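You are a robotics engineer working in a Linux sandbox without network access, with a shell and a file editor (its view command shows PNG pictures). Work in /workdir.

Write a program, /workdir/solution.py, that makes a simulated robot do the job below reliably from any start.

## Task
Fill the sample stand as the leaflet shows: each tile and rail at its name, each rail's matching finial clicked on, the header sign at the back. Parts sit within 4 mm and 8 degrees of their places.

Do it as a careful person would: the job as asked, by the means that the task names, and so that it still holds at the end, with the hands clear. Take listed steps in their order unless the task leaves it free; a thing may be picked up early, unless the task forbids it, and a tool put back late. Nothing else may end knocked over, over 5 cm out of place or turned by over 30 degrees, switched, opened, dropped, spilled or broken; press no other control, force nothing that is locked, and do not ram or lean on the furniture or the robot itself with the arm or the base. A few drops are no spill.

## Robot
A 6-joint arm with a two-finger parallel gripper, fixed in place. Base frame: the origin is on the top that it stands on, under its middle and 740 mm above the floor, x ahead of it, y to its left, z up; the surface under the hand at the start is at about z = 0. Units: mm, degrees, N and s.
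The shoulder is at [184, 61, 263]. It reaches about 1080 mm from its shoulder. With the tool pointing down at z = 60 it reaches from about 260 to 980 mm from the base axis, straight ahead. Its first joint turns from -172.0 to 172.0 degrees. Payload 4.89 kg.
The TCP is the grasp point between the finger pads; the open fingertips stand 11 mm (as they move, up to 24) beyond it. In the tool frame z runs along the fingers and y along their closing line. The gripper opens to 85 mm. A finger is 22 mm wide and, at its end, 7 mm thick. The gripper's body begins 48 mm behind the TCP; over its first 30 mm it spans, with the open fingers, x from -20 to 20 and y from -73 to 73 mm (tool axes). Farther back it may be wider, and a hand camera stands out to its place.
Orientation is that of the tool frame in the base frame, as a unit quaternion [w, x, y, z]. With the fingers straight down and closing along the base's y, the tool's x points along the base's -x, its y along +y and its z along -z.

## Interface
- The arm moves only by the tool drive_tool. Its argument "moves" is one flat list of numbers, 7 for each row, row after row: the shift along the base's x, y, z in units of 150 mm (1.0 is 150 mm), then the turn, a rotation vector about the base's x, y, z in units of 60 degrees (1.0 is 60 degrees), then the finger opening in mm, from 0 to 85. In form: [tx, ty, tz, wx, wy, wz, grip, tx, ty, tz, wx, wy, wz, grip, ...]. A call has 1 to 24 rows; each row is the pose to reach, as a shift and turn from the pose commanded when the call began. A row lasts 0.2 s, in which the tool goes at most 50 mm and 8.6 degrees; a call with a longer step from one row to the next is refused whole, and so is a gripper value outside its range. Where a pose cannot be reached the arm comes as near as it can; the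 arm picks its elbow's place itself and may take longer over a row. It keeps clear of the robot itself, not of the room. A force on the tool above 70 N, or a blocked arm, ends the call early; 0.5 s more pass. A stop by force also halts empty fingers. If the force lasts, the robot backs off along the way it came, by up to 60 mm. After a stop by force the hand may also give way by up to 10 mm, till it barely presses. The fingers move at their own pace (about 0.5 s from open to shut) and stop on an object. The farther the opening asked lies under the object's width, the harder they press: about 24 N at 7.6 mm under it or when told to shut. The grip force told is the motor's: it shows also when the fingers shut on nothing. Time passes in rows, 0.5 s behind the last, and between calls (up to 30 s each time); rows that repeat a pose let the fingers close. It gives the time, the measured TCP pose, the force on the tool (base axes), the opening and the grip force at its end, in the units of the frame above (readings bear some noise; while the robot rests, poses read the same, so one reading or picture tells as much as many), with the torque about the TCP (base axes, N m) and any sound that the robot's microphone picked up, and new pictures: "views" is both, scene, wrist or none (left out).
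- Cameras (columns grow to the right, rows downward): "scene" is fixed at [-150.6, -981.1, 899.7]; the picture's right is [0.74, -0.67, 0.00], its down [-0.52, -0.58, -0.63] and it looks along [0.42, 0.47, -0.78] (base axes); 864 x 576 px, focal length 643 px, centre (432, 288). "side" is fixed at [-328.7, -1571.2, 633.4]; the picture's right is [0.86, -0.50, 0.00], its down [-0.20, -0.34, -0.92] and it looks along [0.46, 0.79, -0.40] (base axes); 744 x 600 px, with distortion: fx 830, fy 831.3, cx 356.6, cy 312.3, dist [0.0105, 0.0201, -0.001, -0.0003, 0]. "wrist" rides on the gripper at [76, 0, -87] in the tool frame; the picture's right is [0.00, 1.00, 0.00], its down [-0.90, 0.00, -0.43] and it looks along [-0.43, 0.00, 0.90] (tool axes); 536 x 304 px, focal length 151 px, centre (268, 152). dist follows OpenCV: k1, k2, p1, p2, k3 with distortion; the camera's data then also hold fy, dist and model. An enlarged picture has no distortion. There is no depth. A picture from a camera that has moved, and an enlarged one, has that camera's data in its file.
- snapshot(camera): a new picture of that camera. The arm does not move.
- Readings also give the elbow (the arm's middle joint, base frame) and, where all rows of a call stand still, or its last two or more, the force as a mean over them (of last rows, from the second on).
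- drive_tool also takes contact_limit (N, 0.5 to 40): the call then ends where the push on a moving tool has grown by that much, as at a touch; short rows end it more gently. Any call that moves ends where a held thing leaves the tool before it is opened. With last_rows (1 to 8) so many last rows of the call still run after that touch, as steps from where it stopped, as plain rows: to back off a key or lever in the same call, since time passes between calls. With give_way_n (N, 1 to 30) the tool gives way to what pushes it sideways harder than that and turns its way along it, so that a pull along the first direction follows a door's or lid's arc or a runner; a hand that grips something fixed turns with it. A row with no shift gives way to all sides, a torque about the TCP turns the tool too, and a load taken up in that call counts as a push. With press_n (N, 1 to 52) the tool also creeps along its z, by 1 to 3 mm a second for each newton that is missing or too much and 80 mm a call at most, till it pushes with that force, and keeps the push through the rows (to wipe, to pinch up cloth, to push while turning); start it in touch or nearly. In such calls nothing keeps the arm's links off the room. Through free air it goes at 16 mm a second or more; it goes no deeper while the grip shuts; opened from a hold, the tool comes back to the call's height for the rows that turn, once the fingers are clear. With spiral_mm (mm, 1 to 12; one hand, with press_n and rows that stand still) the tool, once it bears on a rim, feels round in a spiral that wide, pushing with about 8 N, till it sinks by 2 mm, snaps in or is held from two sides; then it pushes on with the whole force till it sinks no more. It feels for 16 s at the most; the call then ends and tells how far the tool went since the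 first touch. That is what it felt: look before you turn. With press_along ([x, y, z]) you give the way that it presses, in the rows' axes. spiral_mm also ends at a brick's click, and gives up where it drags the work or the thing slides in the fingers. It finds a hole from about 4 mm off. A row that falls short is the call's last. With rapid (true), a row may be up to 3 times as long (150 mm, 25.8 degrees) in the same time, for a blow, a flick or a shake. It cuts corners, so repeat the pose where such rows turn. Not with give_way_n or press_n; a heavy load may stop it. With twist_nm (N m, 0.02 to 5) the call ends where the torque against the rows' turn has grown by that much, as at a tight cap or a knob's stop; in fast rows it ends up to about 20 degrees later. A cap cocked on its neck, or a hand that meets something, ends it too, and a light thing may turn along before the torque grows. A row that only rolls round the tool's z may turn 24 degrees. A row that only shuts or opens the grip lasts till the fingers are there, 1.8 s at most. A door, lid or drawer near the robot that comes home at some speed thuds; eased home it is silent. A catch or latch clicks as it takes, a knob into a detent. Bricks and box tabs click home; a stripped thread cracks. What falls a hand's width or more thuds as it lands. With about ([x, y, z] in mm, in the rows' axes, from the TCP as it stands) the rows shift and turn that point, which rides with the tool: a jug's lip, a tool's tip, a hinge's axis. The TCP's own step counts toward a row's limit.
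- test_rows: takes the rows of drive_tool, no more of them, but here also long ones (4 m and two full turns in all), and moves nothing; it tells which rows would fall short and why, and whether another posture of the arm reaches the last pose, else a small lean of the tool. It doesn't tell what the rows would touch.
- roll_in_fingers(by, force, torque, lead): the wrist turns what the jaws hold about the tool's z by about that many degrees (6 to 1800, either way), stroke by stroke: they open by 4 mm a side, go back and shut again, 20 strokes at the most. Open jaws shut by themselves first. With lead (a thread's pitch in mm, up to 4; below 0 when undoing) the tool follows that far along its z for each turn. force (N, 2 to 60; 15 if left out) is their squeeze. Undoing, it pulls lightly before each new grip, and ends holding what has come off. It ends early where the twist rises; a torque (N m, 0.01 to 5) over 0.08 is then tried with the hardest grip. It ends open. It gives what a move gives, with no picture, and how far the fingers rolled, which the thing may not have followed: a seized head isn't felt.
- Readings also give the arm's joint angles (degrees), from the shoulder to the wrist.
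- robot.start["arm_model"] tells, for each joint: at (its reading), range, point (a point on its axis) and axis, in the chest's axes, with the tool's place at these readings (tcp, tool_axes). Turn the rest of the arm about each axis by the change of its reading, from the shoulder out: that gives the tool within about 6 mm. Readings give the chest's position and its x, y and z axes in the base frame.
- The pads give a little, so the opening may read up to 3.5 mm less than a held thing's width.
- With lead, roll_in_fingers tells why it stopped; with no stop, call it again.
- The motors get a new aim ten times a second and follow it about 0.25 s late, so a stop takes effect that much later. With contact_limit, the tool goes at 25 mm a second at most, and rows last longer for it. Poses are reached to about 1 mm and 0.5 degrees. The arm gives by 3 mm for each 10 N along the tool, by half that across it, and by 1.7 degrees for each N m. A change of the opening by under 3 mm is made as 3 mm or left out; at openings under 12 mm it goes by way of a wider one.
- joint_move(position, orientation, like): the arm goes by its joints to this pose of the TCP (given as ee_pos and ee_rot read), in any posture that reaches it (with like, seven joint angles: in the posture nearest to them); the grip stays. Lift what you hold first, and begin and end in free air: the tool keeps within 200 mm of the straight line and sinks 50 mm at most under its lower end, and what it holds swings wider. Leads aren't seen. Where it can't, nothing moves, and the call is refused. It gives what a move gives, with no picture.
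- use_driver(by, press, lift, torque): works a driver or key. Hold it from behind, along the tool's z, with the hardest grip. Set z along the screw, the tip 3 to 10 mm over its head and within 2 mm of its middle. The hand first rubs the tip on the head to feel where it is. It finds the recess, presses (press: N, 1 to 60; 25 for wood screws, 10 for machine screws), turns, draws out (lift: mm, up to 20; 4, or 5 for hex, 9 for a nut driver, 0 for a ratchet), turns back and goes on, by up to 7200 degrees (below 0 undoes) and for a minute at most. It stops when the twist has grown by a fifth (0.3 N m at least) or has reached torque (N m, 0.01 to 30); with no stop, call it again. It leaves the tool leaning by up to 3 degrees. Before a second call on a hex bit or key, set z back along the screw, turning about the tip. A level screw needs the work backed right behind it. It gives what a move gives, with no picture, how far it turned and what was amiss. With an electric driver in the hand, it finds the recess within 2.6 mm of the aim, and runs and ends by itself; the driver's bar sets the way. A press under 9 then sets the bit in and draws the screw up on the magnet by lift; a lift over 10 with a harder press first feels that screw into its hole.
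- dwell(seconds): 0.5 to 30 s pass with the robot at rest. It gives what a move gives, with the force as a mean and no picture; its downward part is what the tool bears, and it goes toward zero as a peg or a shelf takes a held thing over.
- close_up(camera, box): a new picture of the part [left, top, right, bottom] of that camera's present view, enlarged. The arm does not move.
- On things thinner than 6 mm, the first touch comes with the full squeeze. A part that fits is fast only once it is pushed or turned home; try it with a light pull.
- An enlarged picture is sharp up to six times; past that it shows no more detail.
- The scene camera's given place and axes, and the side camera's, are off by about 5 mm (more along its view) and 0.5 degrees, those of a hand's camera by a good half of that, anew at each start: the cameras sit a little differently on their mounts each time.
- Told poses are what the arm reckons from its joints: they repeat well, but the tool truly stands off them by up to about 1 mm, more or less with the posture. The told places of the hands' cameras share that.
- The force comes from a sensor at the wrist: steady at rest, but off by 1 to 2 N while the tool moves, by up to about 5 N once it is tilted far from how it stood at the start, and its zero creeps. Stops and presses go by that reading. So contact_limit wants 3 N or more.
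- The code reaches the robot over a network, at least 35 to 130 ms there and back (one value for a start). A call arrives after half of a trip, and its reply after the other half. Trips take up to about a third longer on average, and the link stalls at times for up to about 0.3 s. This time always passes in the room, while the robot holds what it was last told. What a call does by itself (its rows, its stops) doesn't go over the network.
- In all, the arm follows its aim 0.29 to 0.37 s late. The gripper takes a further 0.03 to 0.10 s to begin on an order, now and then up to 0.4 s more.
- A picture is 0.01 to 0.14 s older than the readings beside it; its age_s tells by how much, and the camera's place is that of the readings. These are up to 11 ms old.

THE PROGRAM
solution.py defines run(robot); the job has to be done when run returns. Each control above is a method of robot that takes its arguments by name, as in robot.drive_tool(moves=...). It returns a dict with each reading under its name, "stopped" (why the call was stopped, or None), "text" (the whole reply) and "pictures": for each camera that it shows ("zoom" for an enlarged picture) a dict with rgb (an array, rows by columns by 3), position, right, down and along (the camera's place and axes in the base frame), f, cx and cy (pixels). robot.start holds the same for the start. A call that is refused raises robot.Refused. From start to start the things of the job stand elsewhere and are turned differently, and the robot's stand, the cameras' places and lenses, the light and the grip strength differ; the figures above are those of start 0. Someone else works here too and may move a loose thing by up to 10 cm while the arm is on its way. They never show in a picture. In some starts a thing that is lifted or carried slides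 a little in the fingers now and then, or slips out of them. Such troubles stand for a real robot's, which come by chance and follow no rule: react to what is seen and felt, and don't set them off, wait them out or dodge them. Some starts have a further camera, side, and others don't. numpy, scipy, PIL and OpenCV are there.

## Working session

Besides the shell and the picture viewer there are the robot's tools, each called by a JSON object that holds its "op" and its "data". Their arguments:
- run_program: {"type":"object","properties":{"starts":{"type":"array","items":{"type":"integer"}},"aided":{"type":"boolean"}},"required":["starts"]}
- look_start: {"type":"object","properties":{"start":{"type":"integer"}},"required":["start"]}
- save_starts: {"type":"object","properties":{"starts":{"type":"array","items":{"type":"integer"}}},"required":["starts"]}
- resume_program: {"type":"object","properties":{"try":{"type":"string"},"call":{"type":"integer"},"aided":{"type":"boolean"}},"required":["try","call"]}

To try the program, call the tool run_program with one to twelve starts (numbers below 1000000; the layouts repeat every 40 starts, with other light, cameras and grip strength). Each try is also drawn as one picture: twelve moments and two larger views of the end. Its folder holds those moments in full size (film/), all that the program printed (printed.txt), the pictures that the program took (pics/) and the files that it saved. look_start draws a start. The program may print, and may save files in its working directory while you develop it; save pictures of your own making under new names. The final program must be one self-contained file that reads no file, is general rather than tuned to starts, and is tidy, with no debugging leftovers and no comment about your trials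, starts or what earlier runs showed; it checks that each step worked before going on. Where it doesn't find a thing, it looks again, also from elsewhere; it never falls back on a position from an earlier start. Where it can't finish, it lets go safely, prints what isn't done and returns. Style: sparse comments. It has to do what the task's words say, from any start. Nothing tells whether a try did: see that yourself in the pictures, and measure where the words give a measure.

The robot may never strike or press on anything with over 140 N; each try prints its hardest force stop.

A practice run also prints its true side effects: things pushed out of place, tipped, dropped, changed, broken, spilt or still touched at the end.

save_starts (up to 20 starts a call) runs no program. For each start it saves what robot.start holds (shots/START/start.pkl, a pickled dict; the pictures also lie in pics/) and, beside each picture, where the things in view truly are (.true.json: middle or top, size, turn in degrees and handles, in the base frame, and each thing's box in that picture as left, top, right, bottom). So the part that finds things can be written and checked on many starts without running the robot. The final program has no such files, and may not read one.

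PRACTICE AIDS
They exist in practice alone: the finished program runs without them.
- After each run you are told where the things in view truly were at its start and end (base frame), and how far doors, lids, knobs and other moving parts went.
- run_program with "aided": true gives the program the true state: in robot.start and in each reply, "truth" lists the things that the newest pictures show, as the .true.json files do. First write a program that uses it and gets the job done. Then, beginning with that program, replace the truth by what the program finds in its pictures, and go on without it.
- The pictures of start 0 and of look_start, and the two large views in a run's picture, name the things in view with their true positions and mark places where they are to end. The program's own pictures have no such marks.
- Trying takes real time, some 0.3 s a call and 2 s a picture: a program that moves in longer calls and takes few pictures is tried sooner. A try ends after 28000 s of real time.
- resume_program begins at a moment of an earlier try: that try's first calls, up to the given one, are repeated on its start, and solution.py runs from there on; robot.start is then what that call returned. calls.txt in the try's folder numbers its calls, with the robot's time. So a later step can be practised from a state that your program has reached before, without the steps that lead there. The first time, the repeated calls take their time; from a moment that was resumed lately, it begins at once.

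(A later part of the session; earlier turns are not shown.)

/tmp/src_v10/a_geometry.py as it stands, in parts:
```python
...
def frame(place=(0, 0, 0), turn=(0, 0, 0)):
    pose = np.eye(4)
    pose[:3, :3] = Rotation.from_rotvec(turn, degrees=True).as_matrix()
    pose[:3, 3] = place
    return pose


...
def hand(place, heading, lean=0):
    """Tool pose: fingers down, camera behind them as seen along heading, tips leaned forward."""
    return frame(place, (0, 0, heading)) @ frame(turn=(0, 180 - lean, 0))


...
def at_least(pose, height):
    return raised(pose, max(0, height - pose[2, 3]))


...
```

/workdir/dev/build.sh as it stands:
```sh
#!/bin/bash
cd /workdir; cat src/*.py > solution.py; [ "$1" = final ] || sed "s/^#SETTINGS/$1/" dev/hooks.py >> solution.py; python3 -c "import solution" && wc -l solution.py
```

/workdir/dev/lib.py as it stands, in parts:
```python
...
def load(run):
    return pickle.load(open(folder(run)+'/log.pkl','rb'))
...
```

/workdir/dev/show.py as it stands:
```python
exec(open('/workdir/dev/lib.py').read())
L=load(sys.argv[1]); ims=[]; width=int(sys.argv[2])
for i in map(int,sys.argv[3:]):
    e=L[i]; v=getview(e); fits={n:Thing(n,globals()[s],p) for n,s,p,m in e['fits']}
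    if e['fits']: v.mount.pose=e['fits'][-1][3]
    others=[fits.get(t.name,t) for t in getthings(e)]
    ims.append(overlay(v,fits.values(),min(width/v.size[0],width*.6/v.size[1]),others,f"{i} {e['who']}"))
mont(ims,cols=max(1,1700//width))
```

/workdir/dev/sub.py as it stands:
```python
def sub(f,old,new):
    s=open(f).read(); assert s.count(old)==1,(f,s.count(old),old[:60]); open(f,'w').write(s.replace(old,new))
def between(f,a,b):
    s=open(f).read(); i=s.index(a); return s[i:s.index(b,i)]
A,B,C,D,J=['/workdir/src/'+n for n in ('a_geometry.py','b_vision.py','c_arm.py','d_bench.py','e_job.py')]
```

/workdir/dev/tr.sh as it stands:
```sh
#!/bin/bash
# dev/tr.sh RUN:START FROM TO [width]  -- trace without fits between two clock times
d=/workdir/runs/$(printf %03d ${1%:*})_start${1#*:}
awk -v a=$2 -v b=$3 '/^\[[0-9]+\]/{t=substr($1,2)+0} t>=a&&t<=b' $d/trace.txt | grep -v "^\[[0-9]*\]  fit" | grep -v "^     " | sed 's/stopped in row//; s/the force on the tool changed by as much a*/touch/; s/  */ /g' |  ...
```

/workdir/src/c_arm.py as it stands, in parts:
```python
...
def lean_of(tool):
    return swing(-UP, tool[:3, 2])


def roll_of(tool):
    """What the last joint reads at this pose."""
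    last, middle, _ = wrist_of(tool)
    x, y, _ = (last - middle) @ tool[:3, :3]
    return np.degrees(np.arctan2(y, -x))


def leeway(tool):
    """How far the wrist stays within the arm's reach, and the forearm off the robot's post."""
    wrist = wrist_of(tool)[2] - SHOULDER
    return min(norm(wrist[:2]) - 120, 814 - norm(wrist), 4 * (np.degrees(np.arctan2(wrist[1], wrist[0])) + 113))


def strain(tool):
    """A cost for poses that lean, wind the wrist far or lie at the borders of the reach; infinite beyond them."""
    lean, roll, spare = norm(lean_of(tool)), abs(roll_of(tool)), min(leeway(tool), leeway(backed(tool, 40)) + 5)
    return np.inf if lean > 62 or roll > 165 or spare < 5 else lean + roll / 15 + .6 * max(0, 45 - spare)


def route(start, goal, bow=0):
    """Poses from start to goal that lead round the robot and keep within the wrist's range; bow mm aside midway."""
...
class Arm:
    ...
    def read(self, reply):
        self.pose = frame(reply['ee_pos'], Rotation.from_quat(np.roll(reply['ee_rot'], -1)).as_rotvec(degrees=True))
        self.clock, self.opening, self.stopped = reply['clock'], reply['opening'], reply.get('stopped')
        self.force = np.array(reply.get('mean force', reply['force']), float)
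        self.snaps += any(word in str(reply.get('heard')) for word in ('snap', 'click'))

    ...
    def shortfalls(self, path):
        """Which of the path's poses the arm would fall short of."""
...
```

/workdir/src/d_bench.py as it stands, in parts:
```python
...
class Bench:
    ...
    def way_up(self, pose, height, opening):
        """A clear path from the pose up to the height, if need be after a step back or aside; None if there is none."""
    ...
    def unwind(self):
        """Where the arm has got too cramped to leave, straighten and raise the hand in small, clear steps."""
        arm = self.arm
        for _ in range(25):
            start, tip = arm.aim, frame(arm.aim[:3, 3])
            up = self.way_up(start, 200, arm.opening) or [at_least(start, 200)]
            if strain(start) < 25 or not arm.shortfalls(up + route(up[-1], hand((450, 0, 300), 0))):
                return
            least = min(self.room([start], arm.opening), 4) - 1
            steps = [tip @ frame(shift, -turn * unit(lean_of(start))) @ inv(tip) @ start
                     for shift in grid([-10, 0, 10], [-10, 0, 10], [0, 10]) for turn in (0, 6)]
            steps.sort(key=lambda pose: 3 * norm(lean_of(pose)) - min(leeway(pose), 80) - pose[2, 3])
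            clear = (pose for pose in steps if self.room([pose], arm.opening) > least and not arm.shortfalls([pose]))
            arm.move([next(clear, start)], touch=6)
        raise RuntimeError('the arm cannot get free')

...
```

{"op": "run_program", "data": {"starts": [113,115,120,121,122,123,124,125,126,127,128,129], "aided": true}}

```text
start 113: the program ran to its end; ended at 658 s after 425 calls; force stops 0; side effects: none; picture: runs/035_start113/film.png
truly, at the start (base frame, mm): sample stand middle [524.0, -310.0, 45.0], turned -178.0 degrees; blue enamel tile middle [777.0, -305.0, 47.0], turned 180.0 degrees; red enamel tile middle [873.0, -365.0, 47.0], turned 180.0 degrees; cream enamel tile middle [777.0, -245.0, 47.0], turned 180.0 degrees; green enamel tile middle [873.0, -245.0, 47.0], turned 180.0 degrees; black enamel tile middle [777.0, -365.0, 47.0], turned 180.0 degrees; yellow enamel tile middle [873.0, -305.0, 47.0], turned 180.0 degrees; header sign middle [825.0, -420.0, 49.0], turned 180.0 degrees; brass rail sample middle [230.0, -370.0, 56.0], turned -180.0 degrees; copper rail sample middle [175.0, -370.0, 56.0], turned -180.0 degrees; nickel rail sample middle [285.0, -370.0, 56.0], turned -180.0 degrees; brass finial middle [69.0, -379.0, 16.0], turned -4.0 degrees; copper finial middle [322.0, -290.0, 25.0], turned 15.0 degrees; nickel finial middle [257.0, -227.0, 25.0], turned 58.0 degrees; stand leaflet middle [230.0, -563.0, 133.0], turned -177.0 degrees; rail board middle [230.0, -320.0, 15.0], turned 180.0 degrees
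truly, at the end (base frame, mm): sample stand middle [524.0, -310.0, 45.0], turned -178.0 degrees; blue enamel tile middle [647.0, -254.0, 46.0], turned -178.0 degrees; red enamel tile middle [577.0, -256.0, 46.0], turned -178.0 degrees; cream enamel tile middle [507.0, -259.0, 46.0], turned -178.0 degrees; green enamel tile middle [649.0, -310.0, 70.0], turned -178.0 degrees; black enamel tile middle [579.0, -312.0, 70.0], turned -178.0 degrees; yellow enamel tile middle [509.0, -315.0, 70.0], turned -178.0 degrees; header sign middle [581.0, -367.0, 112.0], turned -178.0 degrees; brass rail sample middle [407.0, -260.0, 55.0], turned -177.0 degrees; copper rail sample middle [409.0, -314.0, 55.0], turned -179.0 degrees; nickel rail sample middle [411.0, -368.0, 55.0], turned -178.0 degrees; brass finial middle [407.0, -260.0, 106.0], turned -14.0 degrees; copper finial middle [409.0, -314.0, 106.0], turned -7.0 degrees; nickel finial middle [411.0, -368.0, 106.0], turned 76.0 degrees; tile board middle [825.0, -320.0, 14.0], turned 180.0 degrees; rail board middle [230.0, -320.0, 15.0], turned 180.0 degrees
The stand is filled.
[658] END real 738 cpu 111

start 115: the program ran to its end; ended at 567 s after 963 calls; force stops 0; side effects: none; picture: runs/035_start115/film.png
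truly, at the start (base frame, mm): sample stand middle [314.0, 418.0, 45.0], turned -93.0 degrees; blue enamel tile middle [305.0, 677.0, 47.0], turned -90.0 degrees; red enamel tile middle [365.0, 773.0, 47.0], turned -90.0 degrees; cream enamel tile middle [245.0, 677.0, 47.0], turned -90.0 degrees; green enamel tile middle [245.0, 773.0, 47.0], turned -90.0 degrees; black enamel tile middle [365.0, 677.0, 47.0], turned -90.0 degrees; yellow enamel tile middle [305.0, 773.0, 47.0], turned -90.0 degrees; header sign middle [420.0, 725.0, 49.0], turned -90.0 degrees; brass rail sample middle [391.0, 131.0, 56.0], turned -83.0 degrees; copper rail sample middle [398.0, 77.0, 56.0], turned -83.0 degrees; nickel rail sample middle [384.0, 186.0, 56.0], turned -83.0 degrees; brass finial middle [367.0, -57.0, 16.0], turned 17.0 degrees; copper finial middle [290.0, 174.0, 25.0], turned 97.0 degrees; nickel finial middle [98.0, 186.0, 16.0], turned 163.0 degrees; stand leaflet middle [575.0, 150.0, 133.0], turned -90.0 degrees; rail board middle [342.0, 125.0, 15.0], turned -83.0 degrees
truly, at the end (base frame, mm): sample stand middle [314.0, 418.0, 45.0], turned -93.0 degrees; blue enamel tile middle [269.0, 545.0, 46.0], turned -93.0 degrees; red enamel tile middle [265.0, 475.0, 46.0], turned -93.0 degrees; cream enamel tile middle [263.0, 406.0, 46.0], turned -93.0 degrees; green enamel tile middle [324.0, 543.0, 70.0], turned -93.0 degrees; black enamel tile middle [320.0, 473.0, 70.0], turned -94.0 degrees; yellow enamel tile middle [317.0, 403.0, 70.0], turned -93.0 degrees; header sign middle [376.0, 471.0, 112.0], turned -93.0 degrees; brass rail sample middle [255.0, 306.0, 55.0], turned -93.0 degrees; copper rail sample middle [308.0, 304.0, 55.0], turned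 -93.0 degrees; nickel rail sample middle [363.0, 301.0, 55.0], turned -93.0 degrees; brass finial middle [367.0, -57.0, 16.0], turned 17.0 degrees; copper finial middle [290.0, 174.0, 25.0], turned 97.0 degrees; nickel finial middle [98.0, 186.0, 16.0], turned 163.0 degrees
Traceback (most recent call last):
  File "solution.py", line 2203, in g
    try: return f(self)
  File "solution.py", line 2041, in do
    self.mount(part)
    ~~~~~~~~~~^^^^^^
  File "solution.py", line 2012, in mount
    if part.holder is None and not self.find(part):
  File "solution.py", line 1467, in find
    for merit, pose in self.sightings(part, centre * [1, 1, 0]):
  File "solution.py", line 1453, in sightings
    for pose in self.scan(part, place, half):
  File "solution.py", line 2109, in g
    r = f(self, *a, **k)
  File "solution.py", line 1385, in scan
    views = self.go_round(np.vstack([square(centre, .7 * half + shape.width / 3), square(top, 30)]), 200 + half)
  File "solution.py", line 2109, in g
    r = f(self, *a, **k)
  File "solution.py", line 1367, in go_round
    self.overlook(points.mean(0), distance, self.ahead + turn, 30, views)
    ~~~~~~~~~~~~~^^^^^^^^^^^^^^^^^^^^^^^^^^^^^^^^^^^^^^^^^^^^^^^^^^^^^^^^
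  File "solution.py", line 1174, in overlook
    self.unwind()
    ~~~~~~~~~~~^^
  File "solution.py", line 2185, in unwind
    try: _unwind(self)
  File "solution.py", line 1167, in unwind
    raise RuntimeError('the arm cannot get free')
RuntimeError: the arm cannot get free

Given up: the arm cannot get free
Not in place: nickel finial, copper finial, brass finial
[567] END real 654 cpu 79

start 120: the program ran to its end; ended at 706 s after 467 calls; force stops 0; side effects: none; picture: runs/035_start120/film.png
truly, at the start (base frame, mm): sample stand middle [317.0, -470.0, 45.0], turned -89.0 degrees; blue enamel tile middle [305.0, -223.0, 47.0], turned -90.0 degrees; red enamel tile middle [365.0, -127.0, 47.0], turned -90.0 degrees; cream enamel tile middle [245.0, -223.0, 47.0], turned -90.0 degrees; green enamel tile middle [245.0, -127.0, 47.0], turned -90.0 degrees; black enamel tile middle [365.0, -223.0, 47.0], turned -90.0 degrees; yellow enamel tile middle [305.0, -127.0, 47.0], turned -90.0 degrees; header sign middle [420.0, -175.0, 49.0], turned -90.0 degrees; brass rail sample middle [366.0, -777.0, 56.0], turned -92.0 degrees; copper rail sample middle [364.0, -832.0, 56.0], turned -92.0 degrees; nickel rail sample middle [368.0, -722.0, 56.0], turned -92.0 degrees; brass finial middle [254.0, -909.0, 16.0], turned -146.0 degrees; copper finial middle [179.0, -767.0, 16.0], turned -18.0 degrees; nickel finial middle [236.0, -782.0, 25.0], turned 20.0 degrees; tile board middle [320.0, -175.0, 14.0], turned -90.0 degrees
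truly, at the end (base frame, mm): sample stand middle [317.0, -470.0, 45.0], turned -89.0 degrees; blue enamel tile middle [264.0, -345.0, 46.0], turned -89.0 degrees; red enamel tile middle [266.0, -415.0, 46.0], turned -89.0 degrees; cream enamel tile middle [266.0, -485.0, 46.0], turned -89.0 degrees; green enamel tile middle [319.0, -345.0, 70.0], turned -88.0 degrees; black enamel tile middle [320.0, -415.0, 70.0], turned -88.0 degrees; yellow enamel tile middle [321.0, -485.0, 70.0], turned -89.0 degrees; header sign middle [376.0, -414.0, 112.0], turned -89.0 degrees; brass rail sample middle [266.0, -585.0, 55.0], turned -88.0 degrees; copper rail sample middle [319.0, -584.0, 55.0], turned -88.0 degrees; nickel rail sample middle [373.0, -583.0, 55.0], turned -89.0 degrees; brass finial middle [266.0, -585.0, 106.0], turned -144.0 degrees; copper finial middle [319.0, -584.0, 106.0], turned -1.0 degrees; nickel finial middle [373.0, -583.0, 106.0], turned 31.0 degrees; stand leaflet middle [544.0, -713.0, 133.0], turned -88.0 degrees; rail board middle [316.0, -775.0, 15.0], turned -92.0 degrees
cream tile: it slipped out of the fingers
The stand is filled.
[706] END real 800 cpu 133

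start 121: the program ran to its end; ended at 663 s after 409 calls; force stops 0; side effects: none; picture: runs/035_start121/film.png
truly, at the start (base frame, mm): sample stand middle [520.0, -300.0, 45.0], turned -180.0 degrees; blue enamel tile middle [777.0, -305.0, 47.0], turned 180.0 degrees; red enamel tile middle [873.0, -365.0, 47.0], turned 180.0 degrees; cream enamel tile middle [777.0, -245.0, 47.0], turned 180.0 degrees; green enamel tile middle [873.0, -245.0, 47.0], turned 180.0 degrees; black enamel tile middle [777.0, -365.0, 47.0], turned 180.0 degrees; yellow enamel tile middle [873.0, -305.0, 47.0], turned 180.0 degrees; header sign middle [825.0, -420.0, 49.0], turned 180.0 degrees; brass rail sample middle [230.0, -370.0, 56.0], turned -180.0 degrees; copper rail sample middle [175.0, -370.0, 56.0], turned -180.0 degrees; nickel rail sample middle [285.0, -370.0, 56.0], turned -180.0 degrees; brass finial middle [190.0, -174.0, 16.0], turned -1.0 degrees; copper finial middle [322.0, -175.0, 16.0], turned -79.0 degrees; nickel finial middle [234.0, -231.0, 25.0], turned 24.0 degrees
truly, at the end (base frame, mm): sample stand middle [520.0, -300.0, 45.0], turned -180.0 degrees; blue enamel tile middle [645.0, -249.0, 46.0], turned -180.0 degrees; red enamel tile middle [575.0, -249.0, 46.0], turned 180.0 degrees; cream enamel tile middle [505.0, -249.0, 46.0], turned -180.0 degrees; green enamel tile middle [645.0, -304.0, 70.0], turned 180.0 degrees; black enamel tile middle [575.0, -304.0, 70.0], turned -180.0 degrees; yellow enamel tile middle [505.0, -304.0, 70.0], turned 180.0 degrees; header sign middle [575.0, -360.0, 112.0], turned -180.0 degrees; brass rail sample middle [405.0, -246.0, 55.0], turned 179.0 degrees; copper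 rail sample middle [405.0, -300.0, 55.0], turned -180.0 degrees; nickel rail sample middle [405.0, -354.0, 55.0], turned -179.0 degrees; brass finial middle [405.0, -246.0, 106.0], turned -37.0 degrees; copper finial middle [405.0, -300.0, 106.0], turned -79.0 degrees; nickel finial middle [405.0, -354.0, 106.0], turned 41.0 degrees; tile board middle [825.0, -320.0, 14.0], turned -180.0 degrees; rail board middle [230.0, -320.0, 15.0], turned 180.0 degrees
The stand is filled.
[663] END real 736 cpu 113

start 122: the program ran to its end; ended at 641 s after 424 calls; force stops 0; side effects: none; picture: runs/035_start122/film.png
truly, at the start (base frame, mm): sample stand middle [520.0, -300.0, 45.0], turned -180.0 degrees; blue enamel tile middle [773.0, -311.0, 47.0], turned 178.0 degrees; red enamel tile middle [867.0, -374.0, 47.0], turned 178.0 degrees; cream enamel tile middle [776.0, -251.0, 47.0], turned 178.0 degrees; green enamel tile middle [872.0, -254.0, 47.0], turned 178.0 degrees; black enamel tile middle [771.0, -371.0, 47.0], turned 178.0 degrees; yellow enamel tile middle [869.0, -314.0, 47.0], turned 178.0 degrees; header sign middle [817.0, -427.0, 49.0], turned 178.0 degrees; brass rail sample middle [230.0, -370.0, 56.0], turned -180.0 degrees; copper rail sample middle [175.0, -370.0, 56.0], turned -180.0 degrees; nickel rail sample middle [285.0, -370.0, 56.0], turned -180.0 degrees; brass finial middle [175.0, -275.0, 25.0], turned 0.0 degrees; copper finial middle [291.0, -168.0, 16.0], turned 124.0 degrees; nickel finial middle [241.0, -263.0, 25.0], turned -128.0 degrees
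truly, at the end (base frame, mm): sample stand middle [520.0, -300.0, 45.0], turned -180.0 degrees; blue enamel tile middle [645.0, -249.0, 46.0], turned -180.0 degrees; red enamel tile middle [575.0, -249.0, 46.0], turned -180.0 degrees; cream enamel tile middle [505.0, -249.0, 46.0], turned 180.0 degrees; green enamel tile middle [645.0, -304.0, 70.0], turned -180.0 degrees; black enamel tile middle [575.0, -304.0, 70.0], turned -180.0 degrees; yellow enamel tile middle [505.0, -304.0, 70.0], turned 180.0 degrees; header sign middle [575.0, -360.0, 112.0], turned -180.0 degrees; brass rail sample middle [405.0, -246.0, 55.0], turned -179.0 degrees; copper rail sample middle [405.0, -300.0, 55.0], turned -180.0 degrees; nickel rail sample middle [405.0, -354.0, 55.0], turned 180.0 degrees; brass finial middle [405.0, -246.0, 106.0], turned 41.0 degrees; copper finial middle [405.0, -300.0, 106.0], turned 132.0 degrees; nickel finial middle [405.0, -354.0, 106.0], turned -104.0 degrees; tile board middle [821.0, -328.0, 14.0], turned 178.0 degrees; rail board middle [230.0, -320.0, 15.0], turned 180.0 degrees
The stand is filled.
[641] END real 765 cpu 127

start 123: the program ran to its end; ended at 777 s after 479 calls; force stops 0; side effects: none; picture: runs/035_start123/film.png
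truly, at the start (base frame, mm): sample stand middle [525.0, -302.0, 45.0], turned 179.0 degrees; blue enamel tile middle [777.0, -305.0, 47.0], turned 180.0 degrees; red enamel tile middle [873.0, -365.0, 47.0], turned 180.0 degrees; cream enamel tile middle [777.0, -245.0, 47.0], turned 180.0 degrees; green enamel tile middle [873.0, -245.0, 47.0], turned 180.0 degrees; black enamel tile middle [777.0, -365.0, 47.0], turned 180.0 degrees; yellow enamel tile middle [873.0, -305.0, 47.0], turned 180.0 degrees; header sign middle [825.0, -420.0, 49.0], turned 180.0 degrees; brass rail sample middle [230.0, -370.0, 56.0], turned -180.0 degrees; copper rail sample middle [175.0, -370.0, 56.0], turned -180.0 degrees; nickel rail sample middle [285.0, -370.0, 56.0], turned -180.0 degrees; brass finial middle [209.0, -172.0, 16.0], turned -157.0 degrees; copper finial middle [274.0, -226.0, 25.0], turned 73.0 degrees; nickel finial middle [230.0, -275.0, 25.0], turned 0.0 degrees
truly, at the end (base frame, mm): sample stand middle [525.0, -302.0, 45.0], turned 179.0 degrees; blue enamel tile middle [651.0, -252.0, 46.0], turned 180.0 degrees; red enamel tile middle [580.0, -252.0, 46.0], turned 180.0 degrees; cream enamel tile middle [510.0, -251.0, 46.0], turned 180.0 degrees; green enamel tile middle [650.0, -308.0, 70.0], turned -180.0 degrees; black enamel tile middle [579.0, -307.0, 70.0], turned 180.0 degrees; yellow enamel tile middle [510.0, -307.0, 70.0], turned 179.0 degrees; header sign middle [579.0, -363.0, 112.0], turned 179.0 degrees; brass rail sample middle [410.0, -247.0, 55.0], turned 180.0 degrees; copper rail sample middle [410.0, -301.0, 55.0], turned 179.0 degrees; nickel rail sample middle [409.0, -355.0, 55.0], turned 179.0 degrees; brass finial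 middle [410.0, -247.0, 106.0], turned -158.0 degrees; copper finial middle [410.0, -301.0, 106.0], turned 90.0 degrees; nickel finial middle [409.0, -355.0, 106.0], turned 27.0 degrees; tile board middle [825.0, -320.0, 14.0], turned 180.0 degrees
blue tile: it slipped out of the fingers
The stand is filled.
[777] END real 767 cpu 118

start 124: the program ran to its end; ended at 654 s after 418 calls; force stops 0; side effects: none; picture: runs/035_start124/film.png
truly, at the start (base frame, mm): sample stand middle [516.0, -320.0, 45.0], turned -177.0 degrees; blue enamel tile middle [777.0, -305.0, 47.0], turned 180.0 degrees; red enamel tile middle [873.0, -365.0, 47.0], turned 180.0 degrees; cream enamel tile middle [777.0, -245.0, 47.0], turned 180.0 degrees; green enamel tile middle [873.0, -245.0, 47.0], turned 180.0 degrees; black enamel tile middle [777.0, -365.0, 47.0], turned 180.0 degrees; yellow enamel tile middle [873.0, -305.0, 47.0], turned 180.0 degrees; header sign middle [825.0, -420.0, 49.0], turned 180.0 degrees; brass rail sample middle [230.0, -370.0, 56.0], turned -180.0 degrees; copper rail sample middle [175.0, -370.0, 56.0], turned -180.0 degrees; nickel rail sample middle [285.0, -370.0, 56.0], turned -180.0 degrees; brass finial middle [46.0, -319.0, 16.0], turned -7.0 degrees; copper finial middle [344.0, -169.0, 16.0], turned -118.0 degrees; nickel finial middle [224.0, -253.0, 25.0], turned -84.0 degrees
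truly, at the end (base frame, mm): sample stand middle [516.0, -320.0, 45.0], turned -177.0 degrees; blue enamel tile middle [638.0, -263.0, 46.0], turned -177.0 degrees; red enamel tile middle [568.0, -267.0, 46.0], turned -177.0 degrees; cream enamel tile middle [498.0, -270.0, 46.0], turned -178.0 degrees; green enamel tile middle [641.0, -319.0, 70.0], turned -177.0 degrees; black enamel tile middle [571.0, -321.0, 70.0], turned -177.0 degrees; yellow enamel tile middle [501.0, -325.0, 70.0], turned -178.0 degrees; header sign middle [574.0, -378.0, 112.0], turned -177.0 degrees; brass rail sample middle [399.0, -272.0, 55.0], turned -177.0 degrees; copper rail sample middle [401.0, -326.0, 55.0], turned -177.0 degrees; nickel rail sample middle [403.0, -380.0, 55.0], turned -177.0 degrees; brass finial middle [399.0, -272.0, 106.0], turned 117.0 degrees; copper finial middle [401.0, -326.0, 106.0], turned -115.0 degrees; nickel finial middle [403.0, -380.0, 106.0], turned -53.0 degrees; rail board middle [230.0, -320.0, 15.0], turned 180.0 degrees; stand leaflet middle [232.0, -559.0, 133.0], turned -176.0 degrees
The stand is filled.
[654] END real 726 cpu 113

start 125: the program ran to its end; ended at 697 s after 461 calls; force stops 0; side effects: none; picture: runs/035_start125/film.png
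truly, at the start (base frame, mm): sample stand middle [317.0, -481.0, 45.0], turned -86.0 degrees; blue enamel tile middle [305.0, -223.0, 47.0], turned -90.0 degrees; red enamel tile middle [365.0, -127.0, 47.0], turned -90.0 degrees; cream enamel tile middle [245.0, -223.0, 47.0], turned -90.0 degrees; green enamel tile middle [245.0, -127.0, 47.0], turned -90.0 degrees; black enamel tile middle [365.0, -223.0, 47.0], turned -90.0 degrees; yellow enamel tile middle [305.0, -127.0, 47.0], turned -90.0 degrees; header sign middle [420.0, -175.0, 49.0], turned -90.0 degrees; brass rail sample middle [365.0, -782.0, 56.0], turned -88.0 degrees; copper rail sample middle [367.0, -837.0, 56.0], turned -88.0 degrees; nickel rail sample middle [364.0, -727.0, 56.0], turned -88.0 degrees; brass finial middle [272.0, -840.0, 25.0], turned 92.0 degrees; copper finial middle [221.0, -752.0, 25.0], turned 143.0 degrees; nickel finial middle [270.0, -785.0, 25.0], turned 92.0 degrees; tile board middle [320.0, -175.0, 14.0], turned -90.0 degrees
truly, at the end (base frame, mm): sample stand middle [317.0, -481.0, 45.0], turned -86.0 degrees; blue enamel tile middle [257.0, -361.0, 46.0], turned -85.0 degrees; red enamel tile middle [262.0, -430.0, 46.0], turned -85.0 degrees; cream enamel tile middle [268.0, -501.0, 46.0], turned -86.0 degrees; green enamel tile middle [312.0, -357.0, 70.0], turned -85.0 degrees; black enamel tile middle [317.0, -426.0, 70.0], turned -85.0 degrees; yellow enamel tile middle [322.0, -496.0, 70.0], turned -85.0 degrees; header sign middle [372.0, -422.0, 112.0], turned -86.0 degrees; brass rail sample middle [273.0, -600.0, 55.0], turned -84.0 degrees; copper rail sample middle [326.0, -595.0, 55.0], turned -87.0 degrees; nickel rail sample middle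 [380.0, -592.0, 55.0], turned -82.0 degrees; brass finial middle [273.0, -600.0, 106.0], turned 91.0 degrees; copper finial middle [326.0, -595.0, 106.0], turned 161.0 degrees; nickel finial middle [380.0, -592.0, 106.0], turned 103.0 degrees; tile board middle [320.0, -175.0, 14.0], turned -90.0 degrees; rail board middle [315.0, -783.0, 15.0], turned -88.0 degrees
nickel rail: it slid to the fingertips
The stand is filled.
[697] END real 782 cpu 132

start 126: the program ran to its end; ended at 631 s after 401 calls; force stops 0; side effects: none; picture: runs/035_start126/film.png
truly, at the start (base frame, mm): sample stand middle [520.0, -300.0, 45.0], turned -180.0 degrees; blue enamel tile middle [770.0, -328.0, 47.0], turned -177.0 degrees; red enamel tile middle [869.0, -383.0, 47.0], turned -177.0 degrees; cream enamel tile middle [767.0, -268.0, 47.0], turned -177.0 degrees; green enamel tile middle [863.0, -264.0, 47.0], turned -177.0 degrees; black enamel tile middle [773.0, -388.0, 47.0], turned -177.0 degrees; yellow enamel tile middle [866.0, -323.0, 47.0], turned -177.0 degrees; header sign middle [823.0, -441.0, 49.0], turned -177.0 degrees; brass rail sample middle [230.0, -370.0, 56.0], turned -180.0 degrees; copper rail sample middle [175.0, -370.0, 56.0], turned -180.0 degrees; nickel rail sample middle [285.0, -370.0, 56.0], turned -180.0 degrees; brass finial middle [175.0, -275.0, 25.0], turned 0.0 degrees; copper finial middle [302.0, -236.0, 25.0], turned 0.0 degrees; nickel finial middle [297.0, -179.0, 16.0], turned 121.0 degrees; stand leaflet middle [250.0, -575.0, 133.0], turned 180.0 degrees; rail board middle [230.0, -320.0, 15.0], turned -180.0 degrees
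truly, at the end (base frame, mm): sample stand middle [520.0, -300.0, 45.0], turned -180.0 degrees; blue enamel tile middle [645.0, -249.0, 46.0], turned -180.0 degrees; red enamel tile middle [575.0, -249.0, 46.0], turned 180.0 degrees; cream enamel tile middle [505.0, -249.0, 46.0], turned -180.0 degrees; green enamel tile middle [645.0, -304.0, 70.0], turned 180.0 degrees; black enamel tile middle [575.0, -304.0, 70.0], turned 180.0 degrees; yellow enamel tile middle [505.0, -304.0, 70.0], turned -180.0 degrees; header sign middle [575.0, -360.0, 112.0], turned -180.0 degrees; brass rail sample middle [405.0, -246.0, 55.0], turned 180.0 degrees; copper rail sample middle [405.0, -300.0, 55.0], turned -179.0 degrees; nickel rail sample middle [405.0, -354.0, 55.0], turned -180.0 degrees; brass finial middle [405.0, -246.0, 106.0], turned 30.0 degrees; copper finial middle [405.0, -300.0, 106.0], turned 7.0 degrees; nickel finial middle [405.0, -354.0, 106.0], turned 122.0 degrees; tile board middle [818.0, -341.0, 14.0], turned -177.0 degrees; rail board middle [230.0, -320.0, 15.0], turned 180.0 degrees
The stand is filled.
[631] END real 713 cpu 114

start 127: the program ran to its end; ended at 861 s after 559 calls; force stops 0; side effects: none; picture: runs/035_start127/film.png
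truly, at the start (base frame, mm): sample stand middle [518.0, -317.0, 45.0], turned -177.0 degrees; blue enamel tile middle [775.0, -335.0, 47.0], turned 179.0 degrees; red enamel tile middle [870.0, -397.0, 47.0], turned 179.0 degrees; cream enamel tile middle [776.0, -275.0, 47.0], turned 179.0 degrees; green enamel tile middle [872.0, -277.0, 47.0], turned 179.0 degrees; black enamel tile middle [774.0, -395.0, 47.0], turned 179.0 degrees; yellow enamel tile middle [871.0, -337.0, 47.0], turned 179.0 degrees; header sign middle [821.0, -451.0, 49.0], turned 179.0 degrees; brass rail sample middle [230.0, -370.0, 56.0], turned -180.0 degrees; copper rail sample middle [175.0, -370.0, 56.0], turned -180.0 degrees; nickel rail sample middle [285.0, -370.0, 56.0], turned -180.0 degrees; brass finial middle [79.0, -314.0, 16.0], turned -91.0 degrees; copper finial middle [293.0, -236.0, 25.0], turned -11.0 degrees; nickel finial middle [233.0, -266.0, 25.0], turned -159.0 degrees
truly, at the end (base frame, mm): sample stand middle [518.0, -317.0, 45.0], turned -177.0 degrees; blue enamel tile middle [640.0, -259.0, 46.0], turned -177.0 degrees; red enamel tile middle [570.0, -263.0, 46.0], turned -177.0 degrees; cream enamel tile middle [501.0, -267.0, 46.0], turned -176.0 degrees; green enamel tile middle [643.0, -314.0, 70.0], turned -177.0 degrees; black enamel tile middle [574.0, -317.0, 70.0], turned -177.0 degrees; yellow enamel tile middle [504.0, -322.0, 70.0], turned -177.0 degrees; header sign middle [576.0, -373.0, 112.0], turned -177.0 degrees; brass rail sample middle [401.0, -269.0, 55.0], turned -170.0 degrees; copper rail sample middle [403.0, -323.0, 55.0], turned -177.0 degrees; nickel rail sample middle [407.0, -377.0, 55.0], turned -176.0 degrees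; brass finial middle [401.0, -269.0, 106.0], turned 15.0 degrees; copper finial middle [403.0, -323.0, 106.0], turned -9.0 degrees; nickel finial middle [407.0, -377.0, 106.0], turned -136.0 degrees; tile board middle [823.0, -351.0, 14.0], turned 179.0 degrees; rail board middle [230.0, -320.0, 15.0], turned 180.0 degrees
red tile: it slipped out of the fingers
red tile: it slipped out of the fingers
The stand is filled.
[861] END real 904 cpu 183

start 128: the program ran to its end; ended at 624 s after 396 calls; force stops 0; side effects: none; picture: runs/035_start128/film.png
truly, at the start (base frame, mm): sample stand middle [521.0, -312.0, 45.0], turned 178.0 degrees; blue enamel tile middle [772.0, -332.0, 47.0], turned 179.0 degrees; red enamel tile middle [867.0, -394.0, 47.0], turned 179.0 degrees; cream enamel tile middle [774.0, -272.0, 47.0], turned 179.0 degrees; green enamel tile middle [870.0, -274.0, 47.0], turned 179.0 degrees; black enamel tile middle [771.0, -392.0, 47.0], turned 179.0 degrees; yellow enamel tile middle [868.0, -334.0, 47.0], turned 179.0 degrees; header sign middle [818.0, -448.0, 49.0], turned 179.0 degrees; brass rail sample middle [230.0, -370.0, 56.0], turned -180.0 degrees; copper rail sample middle [175.0, -370.0, 56.0], turned -180.0 degrees; nickel rail sample middle [285.0, -370.0, 56.0], turned -180.0 degrees; brass finial middle [60.0, -310.0, 16.0], turned -67.0 degrees; copper finial middle [301.0, -228.0, 25.0], turned 149.0 degrees; nickel finial middle [230.0, -275.0, 25.0], turned 0.0 degrees
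truly, at the end (base frame, mm): sample stand middle [521.0, -312.0, 45.0], turned 178.0 degrees; blue enamel tile middle [647.0, -265.0, 46.0], turned 179.0 degrees; red enamel tile middle [578.0, -263.0, 46.0], turned 178.0 degrees; cream enamel tile middle [507.0, -261.0, 46.0], turned 178.0 degrees; green enamel tile middle [645.0, -320.0, 70.0], turned 178.0 degrees; black enamel tile middle [576.0, -317.0, 70.0], turned 178.0 degrees; yellow enamel tile middle [505.0, -316.0, 70.0], turned 179.0 degrees; header sign middle [575.0, -373.0, 112.0], turned 178.0 degrees; brass rail sample middle [407.0, -255.0, 55.0], turned 179.0 degrees; copper rail sample middle [407.0, -309.0, 55.0], turned 179.0 degrees; nickel rail sample middle [405.0, -363.0, 55.0], turned 177.0 degrees; brass finial middle [407.0, -255.0, 106.0], turned -112.0 degrees; copper finial middle [407.0, -309.0, 106.0], turned 163.0 degrees; nickel finial middle [405.0, -363.0, 106.0], turned 20.0 degrees; tile board middle [820.0, -348.0, 14.0], turned 179.0 degrees; rail board middle [230.0, -320.0, 15.0], turned -180.0 degrees
The stand is filled.
[624] END real 676 cpu 101

start 129: the program ran to its end; ended at 655 s after 402 calls; force stops 0; side effects: none; picture: runs/035_start129/film.png
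truly, at the start (base frame, mm): sample stand middle [520.0, -300.0, 45.0], turned -180.0 degrees; blue enamel tile middle [777.0, -305.0, 47.0], turned 180.0 degrees; red enamel tile middle [873.0, -365.0, 47.0], turned 180.0 degrees; cream enamel tile middle [777.0, -245.0, 47.0], turned 180.0 degrees; green enamel tile middle [873.0, -245.0, 47.0], turned 180.0 degrees; black enamel tile middle [777.0, -365.0, 47.0], turned 180.0 degrees; yellow enamel tile middle [873.0, -305.0, 47.0], turned 180.0 degrees; header sign middle [825.0, -420.0, 49.0], turned 180.0 degrees; brass rail sample middle [235.0, -371.0, 56.0], turned -175.0 degrees; copper rail sample middle [180.0, -376.0, 56.0], turned -175.0 degrees; nickel rail sample middle [290.0, -366.0, 56.0], turned -175.0 degrees; brass finial middle [201.0, -275.0, 25.0], turned -75.0 degrees; copper finial middle [316.0, -288.0, 25.0], turned -122.0 degrees; nickel finial middle [253.0, -154.0, 16.0], turned -87.0 degrees; rail board middle [230.0, -321.0, 15.0], turned -175.0 degrees; tile board middle [825.0, -320.0, 14.0], turned 180.0 degrees
truly, at the end (base frame, mm): sample stand middle [520.0, -300.0, 45.0], turned 180.0 degrees; blue enamel tile middle [645.0, -249.0, 46.0], turned 179.0 degrees; red enamel tile middle [575.0, -249.0, 46.0], turned 180.0 degrees; cream enamel tile middle [505.0, -249.0, 46.0], turned 180.0 degrees; green enamel tile middle [645.0, -304.0, 70.0], turned 180.0 degrees; black enamel tile middle [575.0, -304.0, 70.0], turned 179.0 degrees; yellow enamel tile middle [505.0, -304.0, 70.0], turned 180.0 degrees; header sign middle [576.0, -358.0, 112.0], turned 180.0 degrees; brass rail sample middle [405.0, -246.0, 55.0], turned 180.0 degrees; copper rail sample middle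 [405.0, -300.0, 55.0], turned 179.0 degrees; nickel rail sample middle [405.0, -354.0, 55.0], turned -179.0 degrees; brass finial middle [405.0, -246.0, 106.0], turned -45.0 degrees; copper finial middle [405.0, -300.0, 106.0], turned -128.0 degrees; nickel finial middle [405.0, -354.0, 106.0], turned -77.0 degrees; tile board middle [825.0, -320.0, 14.0], turned 180.0 degrees; rail board middle [230.0, -321.0, 15.0], turned -175.0 degrees
The stand is filled.
[655] END real 703 cpu 105
```

```bash
cd /workdir; dev/tr.sh 35:115 440 570 220 | tail -30; grep -c UNWOUND runs/035_*/trace.txt; python3 dev/show.py 35:115 400 $(python3 -c "
import pickle;L=pickle.load(open('runs/035_start115/log.pkl','rb'));print(*range(len(L)-3,len(L)))") ; python3 - <<'E'
exec(open('/workdir/dev/lib.py').read())
L=load('35:115')
for e in L[-4:]: t=e['tool']; print(e['clock'],t[:3,3],lean_of(t),roll_of(t),leeway(t),strain(t))
E
```

```text
 File "solution.py", line 2041, in do
 self.mount(part)
 ~~~~~~~~~~^^^^^^
 File "solution.py", line 2012, in mount
 if part.holder is None and not self.find(part):
 File "solution.py", line 1467, in find
 for merit, pose in self.sightings(part, centre * [1, 1, 0]):
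 File "solution.py", line 1453, in sightings
 for pose in self.scan(part, place, half):
 File "solution.py", line 2109, in g
 r = f(self, *a, **k)
 File "solution.py", line 1385, in scan
 views = self.go_round(np.vstack([square(centre, .7 * half + shape.width / 3), square(top, 30)]), 200 + half)
 File "solution.py", line 2109, in g
 r = f(self, *a, **k)
 File "solution.py", line 1367, in go_round
 self.overlook(points.mean(0), distance, self.ahead + turn, 30, views)
 ~~~~~~~~~~~~~^^^^^^^^^^^^^^^^^^^^^^^^^^^^^^^^^^^^^^^^^^^^^^^^^^^^^^^^
 File "solution.py", line 1174, in overlook
 self.unwind()
 ~~~~~~~~~~~^^
 File "solution.py", line 2185, in unwind
 try: _unwind(self)
 File "solution.py", line 1167, in unwind
 raise RuntimeError('the arm cannot get free')
RuntimeError: the arm cannot get free

Given up: the arm cannot get free
Not in place: nickel finial, copper finial, brass finial
[567] END real 654 cpu 79
runs/035_start113/trace.txt:0
runs/035_start115/trace.txt:1
runs/035_start120/trace.txt:0
runs/035_start121/trace.txt:0
runs/035_start122/trace.txt:0
runs/035_start123/trace.txt:0
runs/035_start124/trace.txt:0
runs/035_start125/trace.txt:0
runs/035_start126/trace.txt:0
runs/035_start127/trace.txt:0
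runs/035_start128/trace.txt:0
runs/035_start129/trace.txt:0
454.3 [300.1 163.6 434.5] [ 0.13  0.05 -0.  ] 49.586159839256595 37.634528947966714 7.860232310885302
463.1 [414.3 -16.6 406. ] [12.9   6.88 -0.  ] -148.38612797843714 148.09720854529036 24.5144846836436
476.2 [469.3 221.  406.2] [-9.09 12.14  0.  ] 158.38493581240078 237.8423429387144 25.72750365877047
489.2 [-73.4 345.  368. ] [-26.76 -13.64   0.  ] 162.35797004169459 264.00766731041426 40.864877506319885
```

```bash
cd /workdir; cat > /tmp/e3.py <<'E'
exec(open('/workdir/dev/sub.py').read())
sub(D,"""        for _ in range(25):
            start, tip = arm.aim, frame(arm.aim[:3, 3])
            up = self.way_up(start, 200, arm.opening) or [at_least(start, 200)]
            if strain(start) < 25 or not arm.shortfalls(up + route(up[-1], hand((450, 0, 300), 0))):
                return
""","""        for _ in range(30):
            start, tip = arm.aim, frame(arm.aim[:3, 3])
            if start[2, 3] > 190 or strain(start) < 25:
                return
            up = self.way_up(start, 200, arm.opening) or [at_least(start, 200)]
            if not arm.shortfalls(up + route(up[-1], hand((450, 0, 300), 0))):
                return
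""")
E
python3 /tmp/e3.py; dev/build.sh ""; for s in 120 123 125 127; do grep -v " fit \|^     " runs/035_start$s/trace.txt | grep -i -A14 "slipped\|slid to" | cut -c1-190 | head -40; echo ------; done
```

```text
2227 solution.py
cream tile: it slipped out of the fingers
[289] sits cream tile tile board True [-0.12 -0.05  0.01] yaw 0.0 up [0.93 0.32] 1.00 TRUE [245.0, -224.0, 47.0] yaw -90.0 tilt 0
[289] plan cream tile to stand width (8, 22) tcp in part [-0.    0.   75.18] [ 0.  0. -1.] lean [ 0.9  0.3 -0. ] roll 12 room 25.0
[299] fetched cream tile o 7.9
[306] sight cream tile True over seat [ 0.52  0.32 38.8 ] yaw 0.2 up [-0.88 -0.09] 1.00 lean [ 0.02 -0.08  0.  ] roll 7
[310] sight cream tile True over seat [-0.06  0.1  42.97] yaw 0.2 up [-0.27 -0.02] 1.00 lean [ 0.9  0.1 -0. ] roll 7
[315]   stop: stopped in row 10: the force on the tool changed by as much  [ 267.  -500.7  103.3] F [-0.2  0.7  0.6] o 7.9
[319]   stop: stopped in row 4: the force on the tool changed by as much a [ 266.5 -485.6   89.4] F [-0.2 -0.9  1.7] o 7.9
[319] sunk to [-0.6   0.    0.07] yaw 0.2 up [-0.02 -0.03] 1.00
[321] sits cream tile stand True [-0.08 -0.07  0.01] yaw -0.1 up [1.64 0.02] 1.00 TRUE [266.0, -485.0, 46.0] yaw -89.0 tilt 0
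[321] plan red tile to stand width (8, 22) tcp in part [-0.    0.   75.18] [ 0.  0. -1.] lean [ 0.22  0.11 -0.  ] roll 43 room 25.0
[333] fetched red tile o 7.9
[343] sight red tile True over seat [ 0.22  0.42 37.92] yaw -0.4 up [-0.63 -0.31] 1.00 lean [ 0.05 -0.07  0.  ] roll 9
[347] sight red tile True over seat [ 0.26  0.29 42.77] yaw 0.1 up [ 0.08 -0.22] 1.00 lean [ 0.81  0.11 -0.  ] roll 8
[352]   stop: stopped in row 9: the force on the tool changed by as much a [ 265.9 -430.4  104.5] F [0.7 1.  0. ] o 7.9
------
blue tile: it slipped out of the fingers
[351] sits blue tile stand False  TRUE [777.0, -305.0, 47.0] yaw 179.0 tilt 0
[358] sits blue tile tile board True [ 0.12 -0.09  0.  ] yaw -0.0 up [0.14 0.33] 1.00 TRUE [777.0, -305.0, 47.0] yaw 179.0 tilt 0
[358] plan blue tile to stand width (8, 22) tcp in part [ 0.   -0.   75.18] [-0.  0. -1.] lean [ 0.34 -0.14  0.  ] roll -33 room 25.0
[369] fetched blue tile o 8.0
[374] sight blue tile True over seat [ 0.81  0.57 43.34] yaw -0.3 up [-0.81 -0.33] 1.00 lean [-0.    0.05  0.  ] roll -35
[380]   stop: stopped in row 10: the force on the tool changed by as much  [ 664.1 -251.7  100.2] F [-2.7 -0.6  1.4] o 8.0
[384]   stop: stopped in row 4: the force on the tool changed by as much a [ 650.9 -251.4   84.8] F [-0.7  0.   1.2] o 8.0
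[384] sunk to [-1.05  0.44 -0.56] yaw -0.0 up [-0.01 -0.24] 1.00
[386] sits blue tile stand True [0.05 0.08 0.  ] yaw 0.1 up [-0.7   0.02] 1.00 TRUE [651.0, -252.0, 46.0] yaw 180.0 tilt 0
[386] plan nickel rail to stand width (20, 34) tcp in part [ 0.   -0.   80.02] [-0.  0. -1.] lean [ 0.24 -0.27  0.  ] roll -2 room 13.4
[398] fetched nickel rail o 19.6
[403] sight nickel rail True over seat [ 0.79 -0.43 52.27] yaw -0.1 up [-0.02  0.07] 1.00 lean [ 0.05  0.   -0.  ] roll 14
[408]   stop: stopped in row 15: the force on the tool changed by as much  [ 409.6 -355.2   89.6] F [-0.8  1.   1.5] o 19.6
[408] sunk to 0.5
------
nickel rail: it slid to the fingertips
[402] sits nickel rail stand False  TRUE [364.0, -726.0, 56.0] yaw -84.0 tilt 0
[410] sits nickel rail rail board True [-0.24 -0.12  0.  ] yaw 0.0 up [-0.42  0.21] 1.00 TRUE [364.0, -726.0, 56.0] yaw -84.0 tilt 0
[410] plan nickel rail to stand width (20, 34) tcp in part [-0.   -0.   80.02] [ 0.  0. -1.] lean [-0.45  0.24  0.  ] roll -4 room 25.0
[420] fetched nickel rail o 19.6
[425] sight nickel rail True over seat [-1.41 -0.76 52.32] yaw -0.1 up [0.17 0.22] 1.00 lean [ 0.    0.15 -0.  ] roll -3
[429]   stop: stopped in row 15: the force on the tool changed by as much  [ 380.2 -593.3   90.3] F [0.  0.  1.3] o 19.6
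[429] sunk to 1.2
[431] sits nickel rail stand True [ 0.15 -0.07  0.  ] yaw 0.0 up [ 0.08 -0.04] 1.00 TRUE [380.0, -592.0, 55.0] yaw -82.0 tilt 0
[431] plan copper rail to stand width (20, 34) tcp in part [-0.   -0.   80.02] [ 0.  0. -1.] lean [ 0.07  0.28 -0.  ] roll -5 room 25.0
[441] fetched copper rail o 19.6
[448] sight copper rail True over seat [ 0.04 -0.34 53.31] yaw -0.2 up [-0.78 -0.02] 1.00 lean [-0.02  0.13  0.  ] roll -7
[452]   stop: stopped in row 15: the force on the tool changed by as much  [ 327.1 -597.6   89. ] F [-0.2  0.2  1.8] o 19.6
[452] sunk to 1.3
[454] sits copper rail stand True [0.14 0.11 0.  ] yaw -0.0 up [0.18 0.04] 1.00 TRUE [327.0, -596.0, 55.0] yaw -85.0 tilt 0
------
red tile: it slipped out of the fingers
[286] sits red tile tile board False  TRUE [911.0, -497.0, 21.0] yaw -133.0 tilt 105
[309] scan red tile 49 [ 871.04 -396.1     0.  ] 110 TRUE [911.0, -497.0, 21.0] yaw -133.0 tilt 105 
[344] examine red tile 2.19 52 merit 1.45 sup 0.75 [ 910.86 -496.01   20.53] [ 0.76 -0.59 -0.26] TRUE [911.0, -497.0, 21.0] yaw -133.0 tilt 105
[344] plan red tile to table width (54, 68) tcp in part [-0.   16.05 14.74] [ 0.   -0.87  0.5 ] lean [  3.2  -22.67   0.  ] roll 5 room 1.9
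[369] fetched red tile o 54.0
[370]   stop: stopped in row 2: the held thing left the tool; the commande [ 896.6 -489.9   59. ] F [ 0.3  1.1 -0.6] o 26.8
red tile: it slipped out of the fingers
[377] sits red tile tile board False  TRUE [910.0, -495.0, 21.0] yaw -134.0 tilt 106
[396] scan red tile 57 [ 911.27 -496.26    0.  ] 110 TRUE [910.0, -495.0, 21.0] yaw -134.0 tilt 106 
[432] examine red tile 2.28 60 merit 1.43 sup 0.86 [ 910.52 -493.81   21.4 ] [ 0.76 -0.6  -0.27] TRUE [910.0, -495.0, 21.0] yaw -134.0 tilt 106
[432] plan red tile to table width (54, 68) tcp in part [-0.   14.75 15.49] [ 0.   -0.87  0.5 ] lean [  3.79 -22.47   0.  ] roll 6 room 2.2
[456] fetched red tile o 54.0
[457] plan red tile to stand width (54, 68) tcp in part [ 0.   19.94 59.51] [-0.   -0.87 -0.5 ] lean [15.   25.98 -0.  ] roll 2 room 1.1
[471]   stop: stopped in row 9: the force on the tool changed by as much a [519.6 -76.3  30.2] F [ 0.3 -1.   0.5] o 54.0
[473] laid down red tile [532.49 -83.76  14.94] [ 0.84 -0.48 -0.26]
[493] examine red tile 2.29 65 merit 1.51 sup 0.78 [530.96 -82.61   4.02] [ 0.86 -0.51 -0.01] TRUE [531.0, -83.0, 4.0] yaw -121.0 tilt 90
[493] plan red tile to stand width (54, 68) tcp in part [ 0.   19.94 59.51] [-0.   -0.87 -0.5 ] lean [15.41 26.16 -0.  ] roll 3 room 1.0
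[518]   stop: stopped in row 13: the force on the tool changed by as much  [548.8 -93.3  20.1] F [-1.  -1.3  1.8] o 68.4
[521] fetched red tile o 54.0
[529] sight red tile True over seat [-0.67 -1.12 42.99] yaw 0.1 up [0.28 0.69] 1.00 lean [-59.86  -3.73   0.  ] roll 50
[535]   stop: stopped in row 4: the force on the tool changed by as much a [ 569.1 -243.4   69.5] F [ 1.9 -5.7  1.7] o 54.0
------
```

```bash
cd /workdir; dev/build.sh final; awk 'length>120{print FILENAME":"FNR": "length}' src/*.py; grep -n "#" solution.py | cut -c1-170; sed -n 1,28p solution.py; python3 - <<'E'
import ast,re
s=open('/workdir/solution.py').read(); t=ast.parse(s)
names=set()
for n in ast.walk(t):
    if isinstance(n,(ast.FunctionDef,ast.ClassDef)): names.add(n.name)
for n in t.body:
    if isinstance(n,ast.Assign):
        for x in n.targets:
            for y in ast.walk(x):
                if isinstance(y,ast.Name): names.add(y.id)
    if isinstance(n,(ast.Import,ast.ImportFrom)):
        for a in n.names: names.add((a.asname or a.name).split('.')[0])
print('unused:',[n for n in names if len(re.findall(r'\b'+n+r'\b',s))<2])
# unused locals
for f in ast.walk(t):
    if isinstance(f,ast.FunctionDef):
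        st={n.id for n in ast.walk(f) if isinstance(n,ast.Name) and isinstance(n.ctx,ast.Store)}|{a.arg for a in f.args.args}
        ld={n.id for n in ast.walk(f) if isinstance(n,ast.Name) and isinstance(n.ctx,ast.Load)}
        if st-ld-{'_','self'}: print(f.name,st-ld-{'_','self'})
E
```

```text
2065 solution.py
src/b_vision.py:247: 123
src/b_vision.py:287: 121
src/b_vision.py:307: 125
src/b_vision.py:320: 121
src/b_vision.py:354: 121
src/b_vision.py:396: 126
src/d_bench.py:173: 122
src/d_bench.py:361: 129
src/e_job.py:110: 126
src/e_job.py:376: 121
src/e_job.py:444: 128
src/e_job.py:459: 121
27:# ---------------------------------------------------------------- poses
113:# ---------------------------------------------------------------- shapes
284:# Sockets: where a part's foot rests, in its holder's frame (x along, y to the back), and their depth.
295:# In the order of the leaflet's steps, which is also that of the seats.
333:# The leaflet's frame lies under the middle of its lower edge; the sheet leans back.
343:WALL = Block([box(-2000, 2000, 350, 2000, 0, 900)])  # behind the stand, and square to the robot
413:        self.missed, self.fumbles = [], 0  # where it was tried for in vain; failed grasps in a row
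414:        self.trail = []  # where it was dragged from and to
460:# ---------------------------------------------------------------- vision
893:# ---------------------------------------------------------------- arm
1043:# ---------------------------------------------------------------- finding things
1095:        self.floor = 250  # how high the things may be that have not been found
1097:        self.height_doubt, self.scene_doubt = 5, 10  # mm, of the hand camera and the scene camera
1137:                    poses += [raised(pose, -8) for pose in poses if arm.load]  # a load may slide in the fingers
1483:# ---------------------------------------------------------------- handling
1487:PATIENCE = 4200  # s
1658:            tries.sort(key=lambda option: not option[1])  # from open table to open table gains least
1705:        beyond = stretch + 5 if part.holder is None and width > 40 else 0  # feel for what a plate lies on
1708:            arm.move([backed(arm.aim, stretch + .5)])  # the fingers grow longer as they shut
1833:        bulk = apply(inv(part.local), (15, 0, -150))  # the hand tilts away from the side that it leans to
"""Fill the sample stand: header sign, tiles, rails, then finials, in the leaflet's order.

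Things are found by fitting their edges in the pictures. Poses are 4 x 4 matrices; mm, degrees, N.
"""
import collections
import contextlib
import copy
import functools
import heapq
import itertools
import operator
import re

import cv2
import numpy as np
from scipy.optimize import linear_sum_assignment
from scipy.spatial.transform import Rotation

UP = np.array([0., 0., 1.])
first = operator.itemgetter(0)


class Trouble(Exception):
    """A step did not work."""


# ---------------------------------------------------------------- poses

unused: ['run']
```

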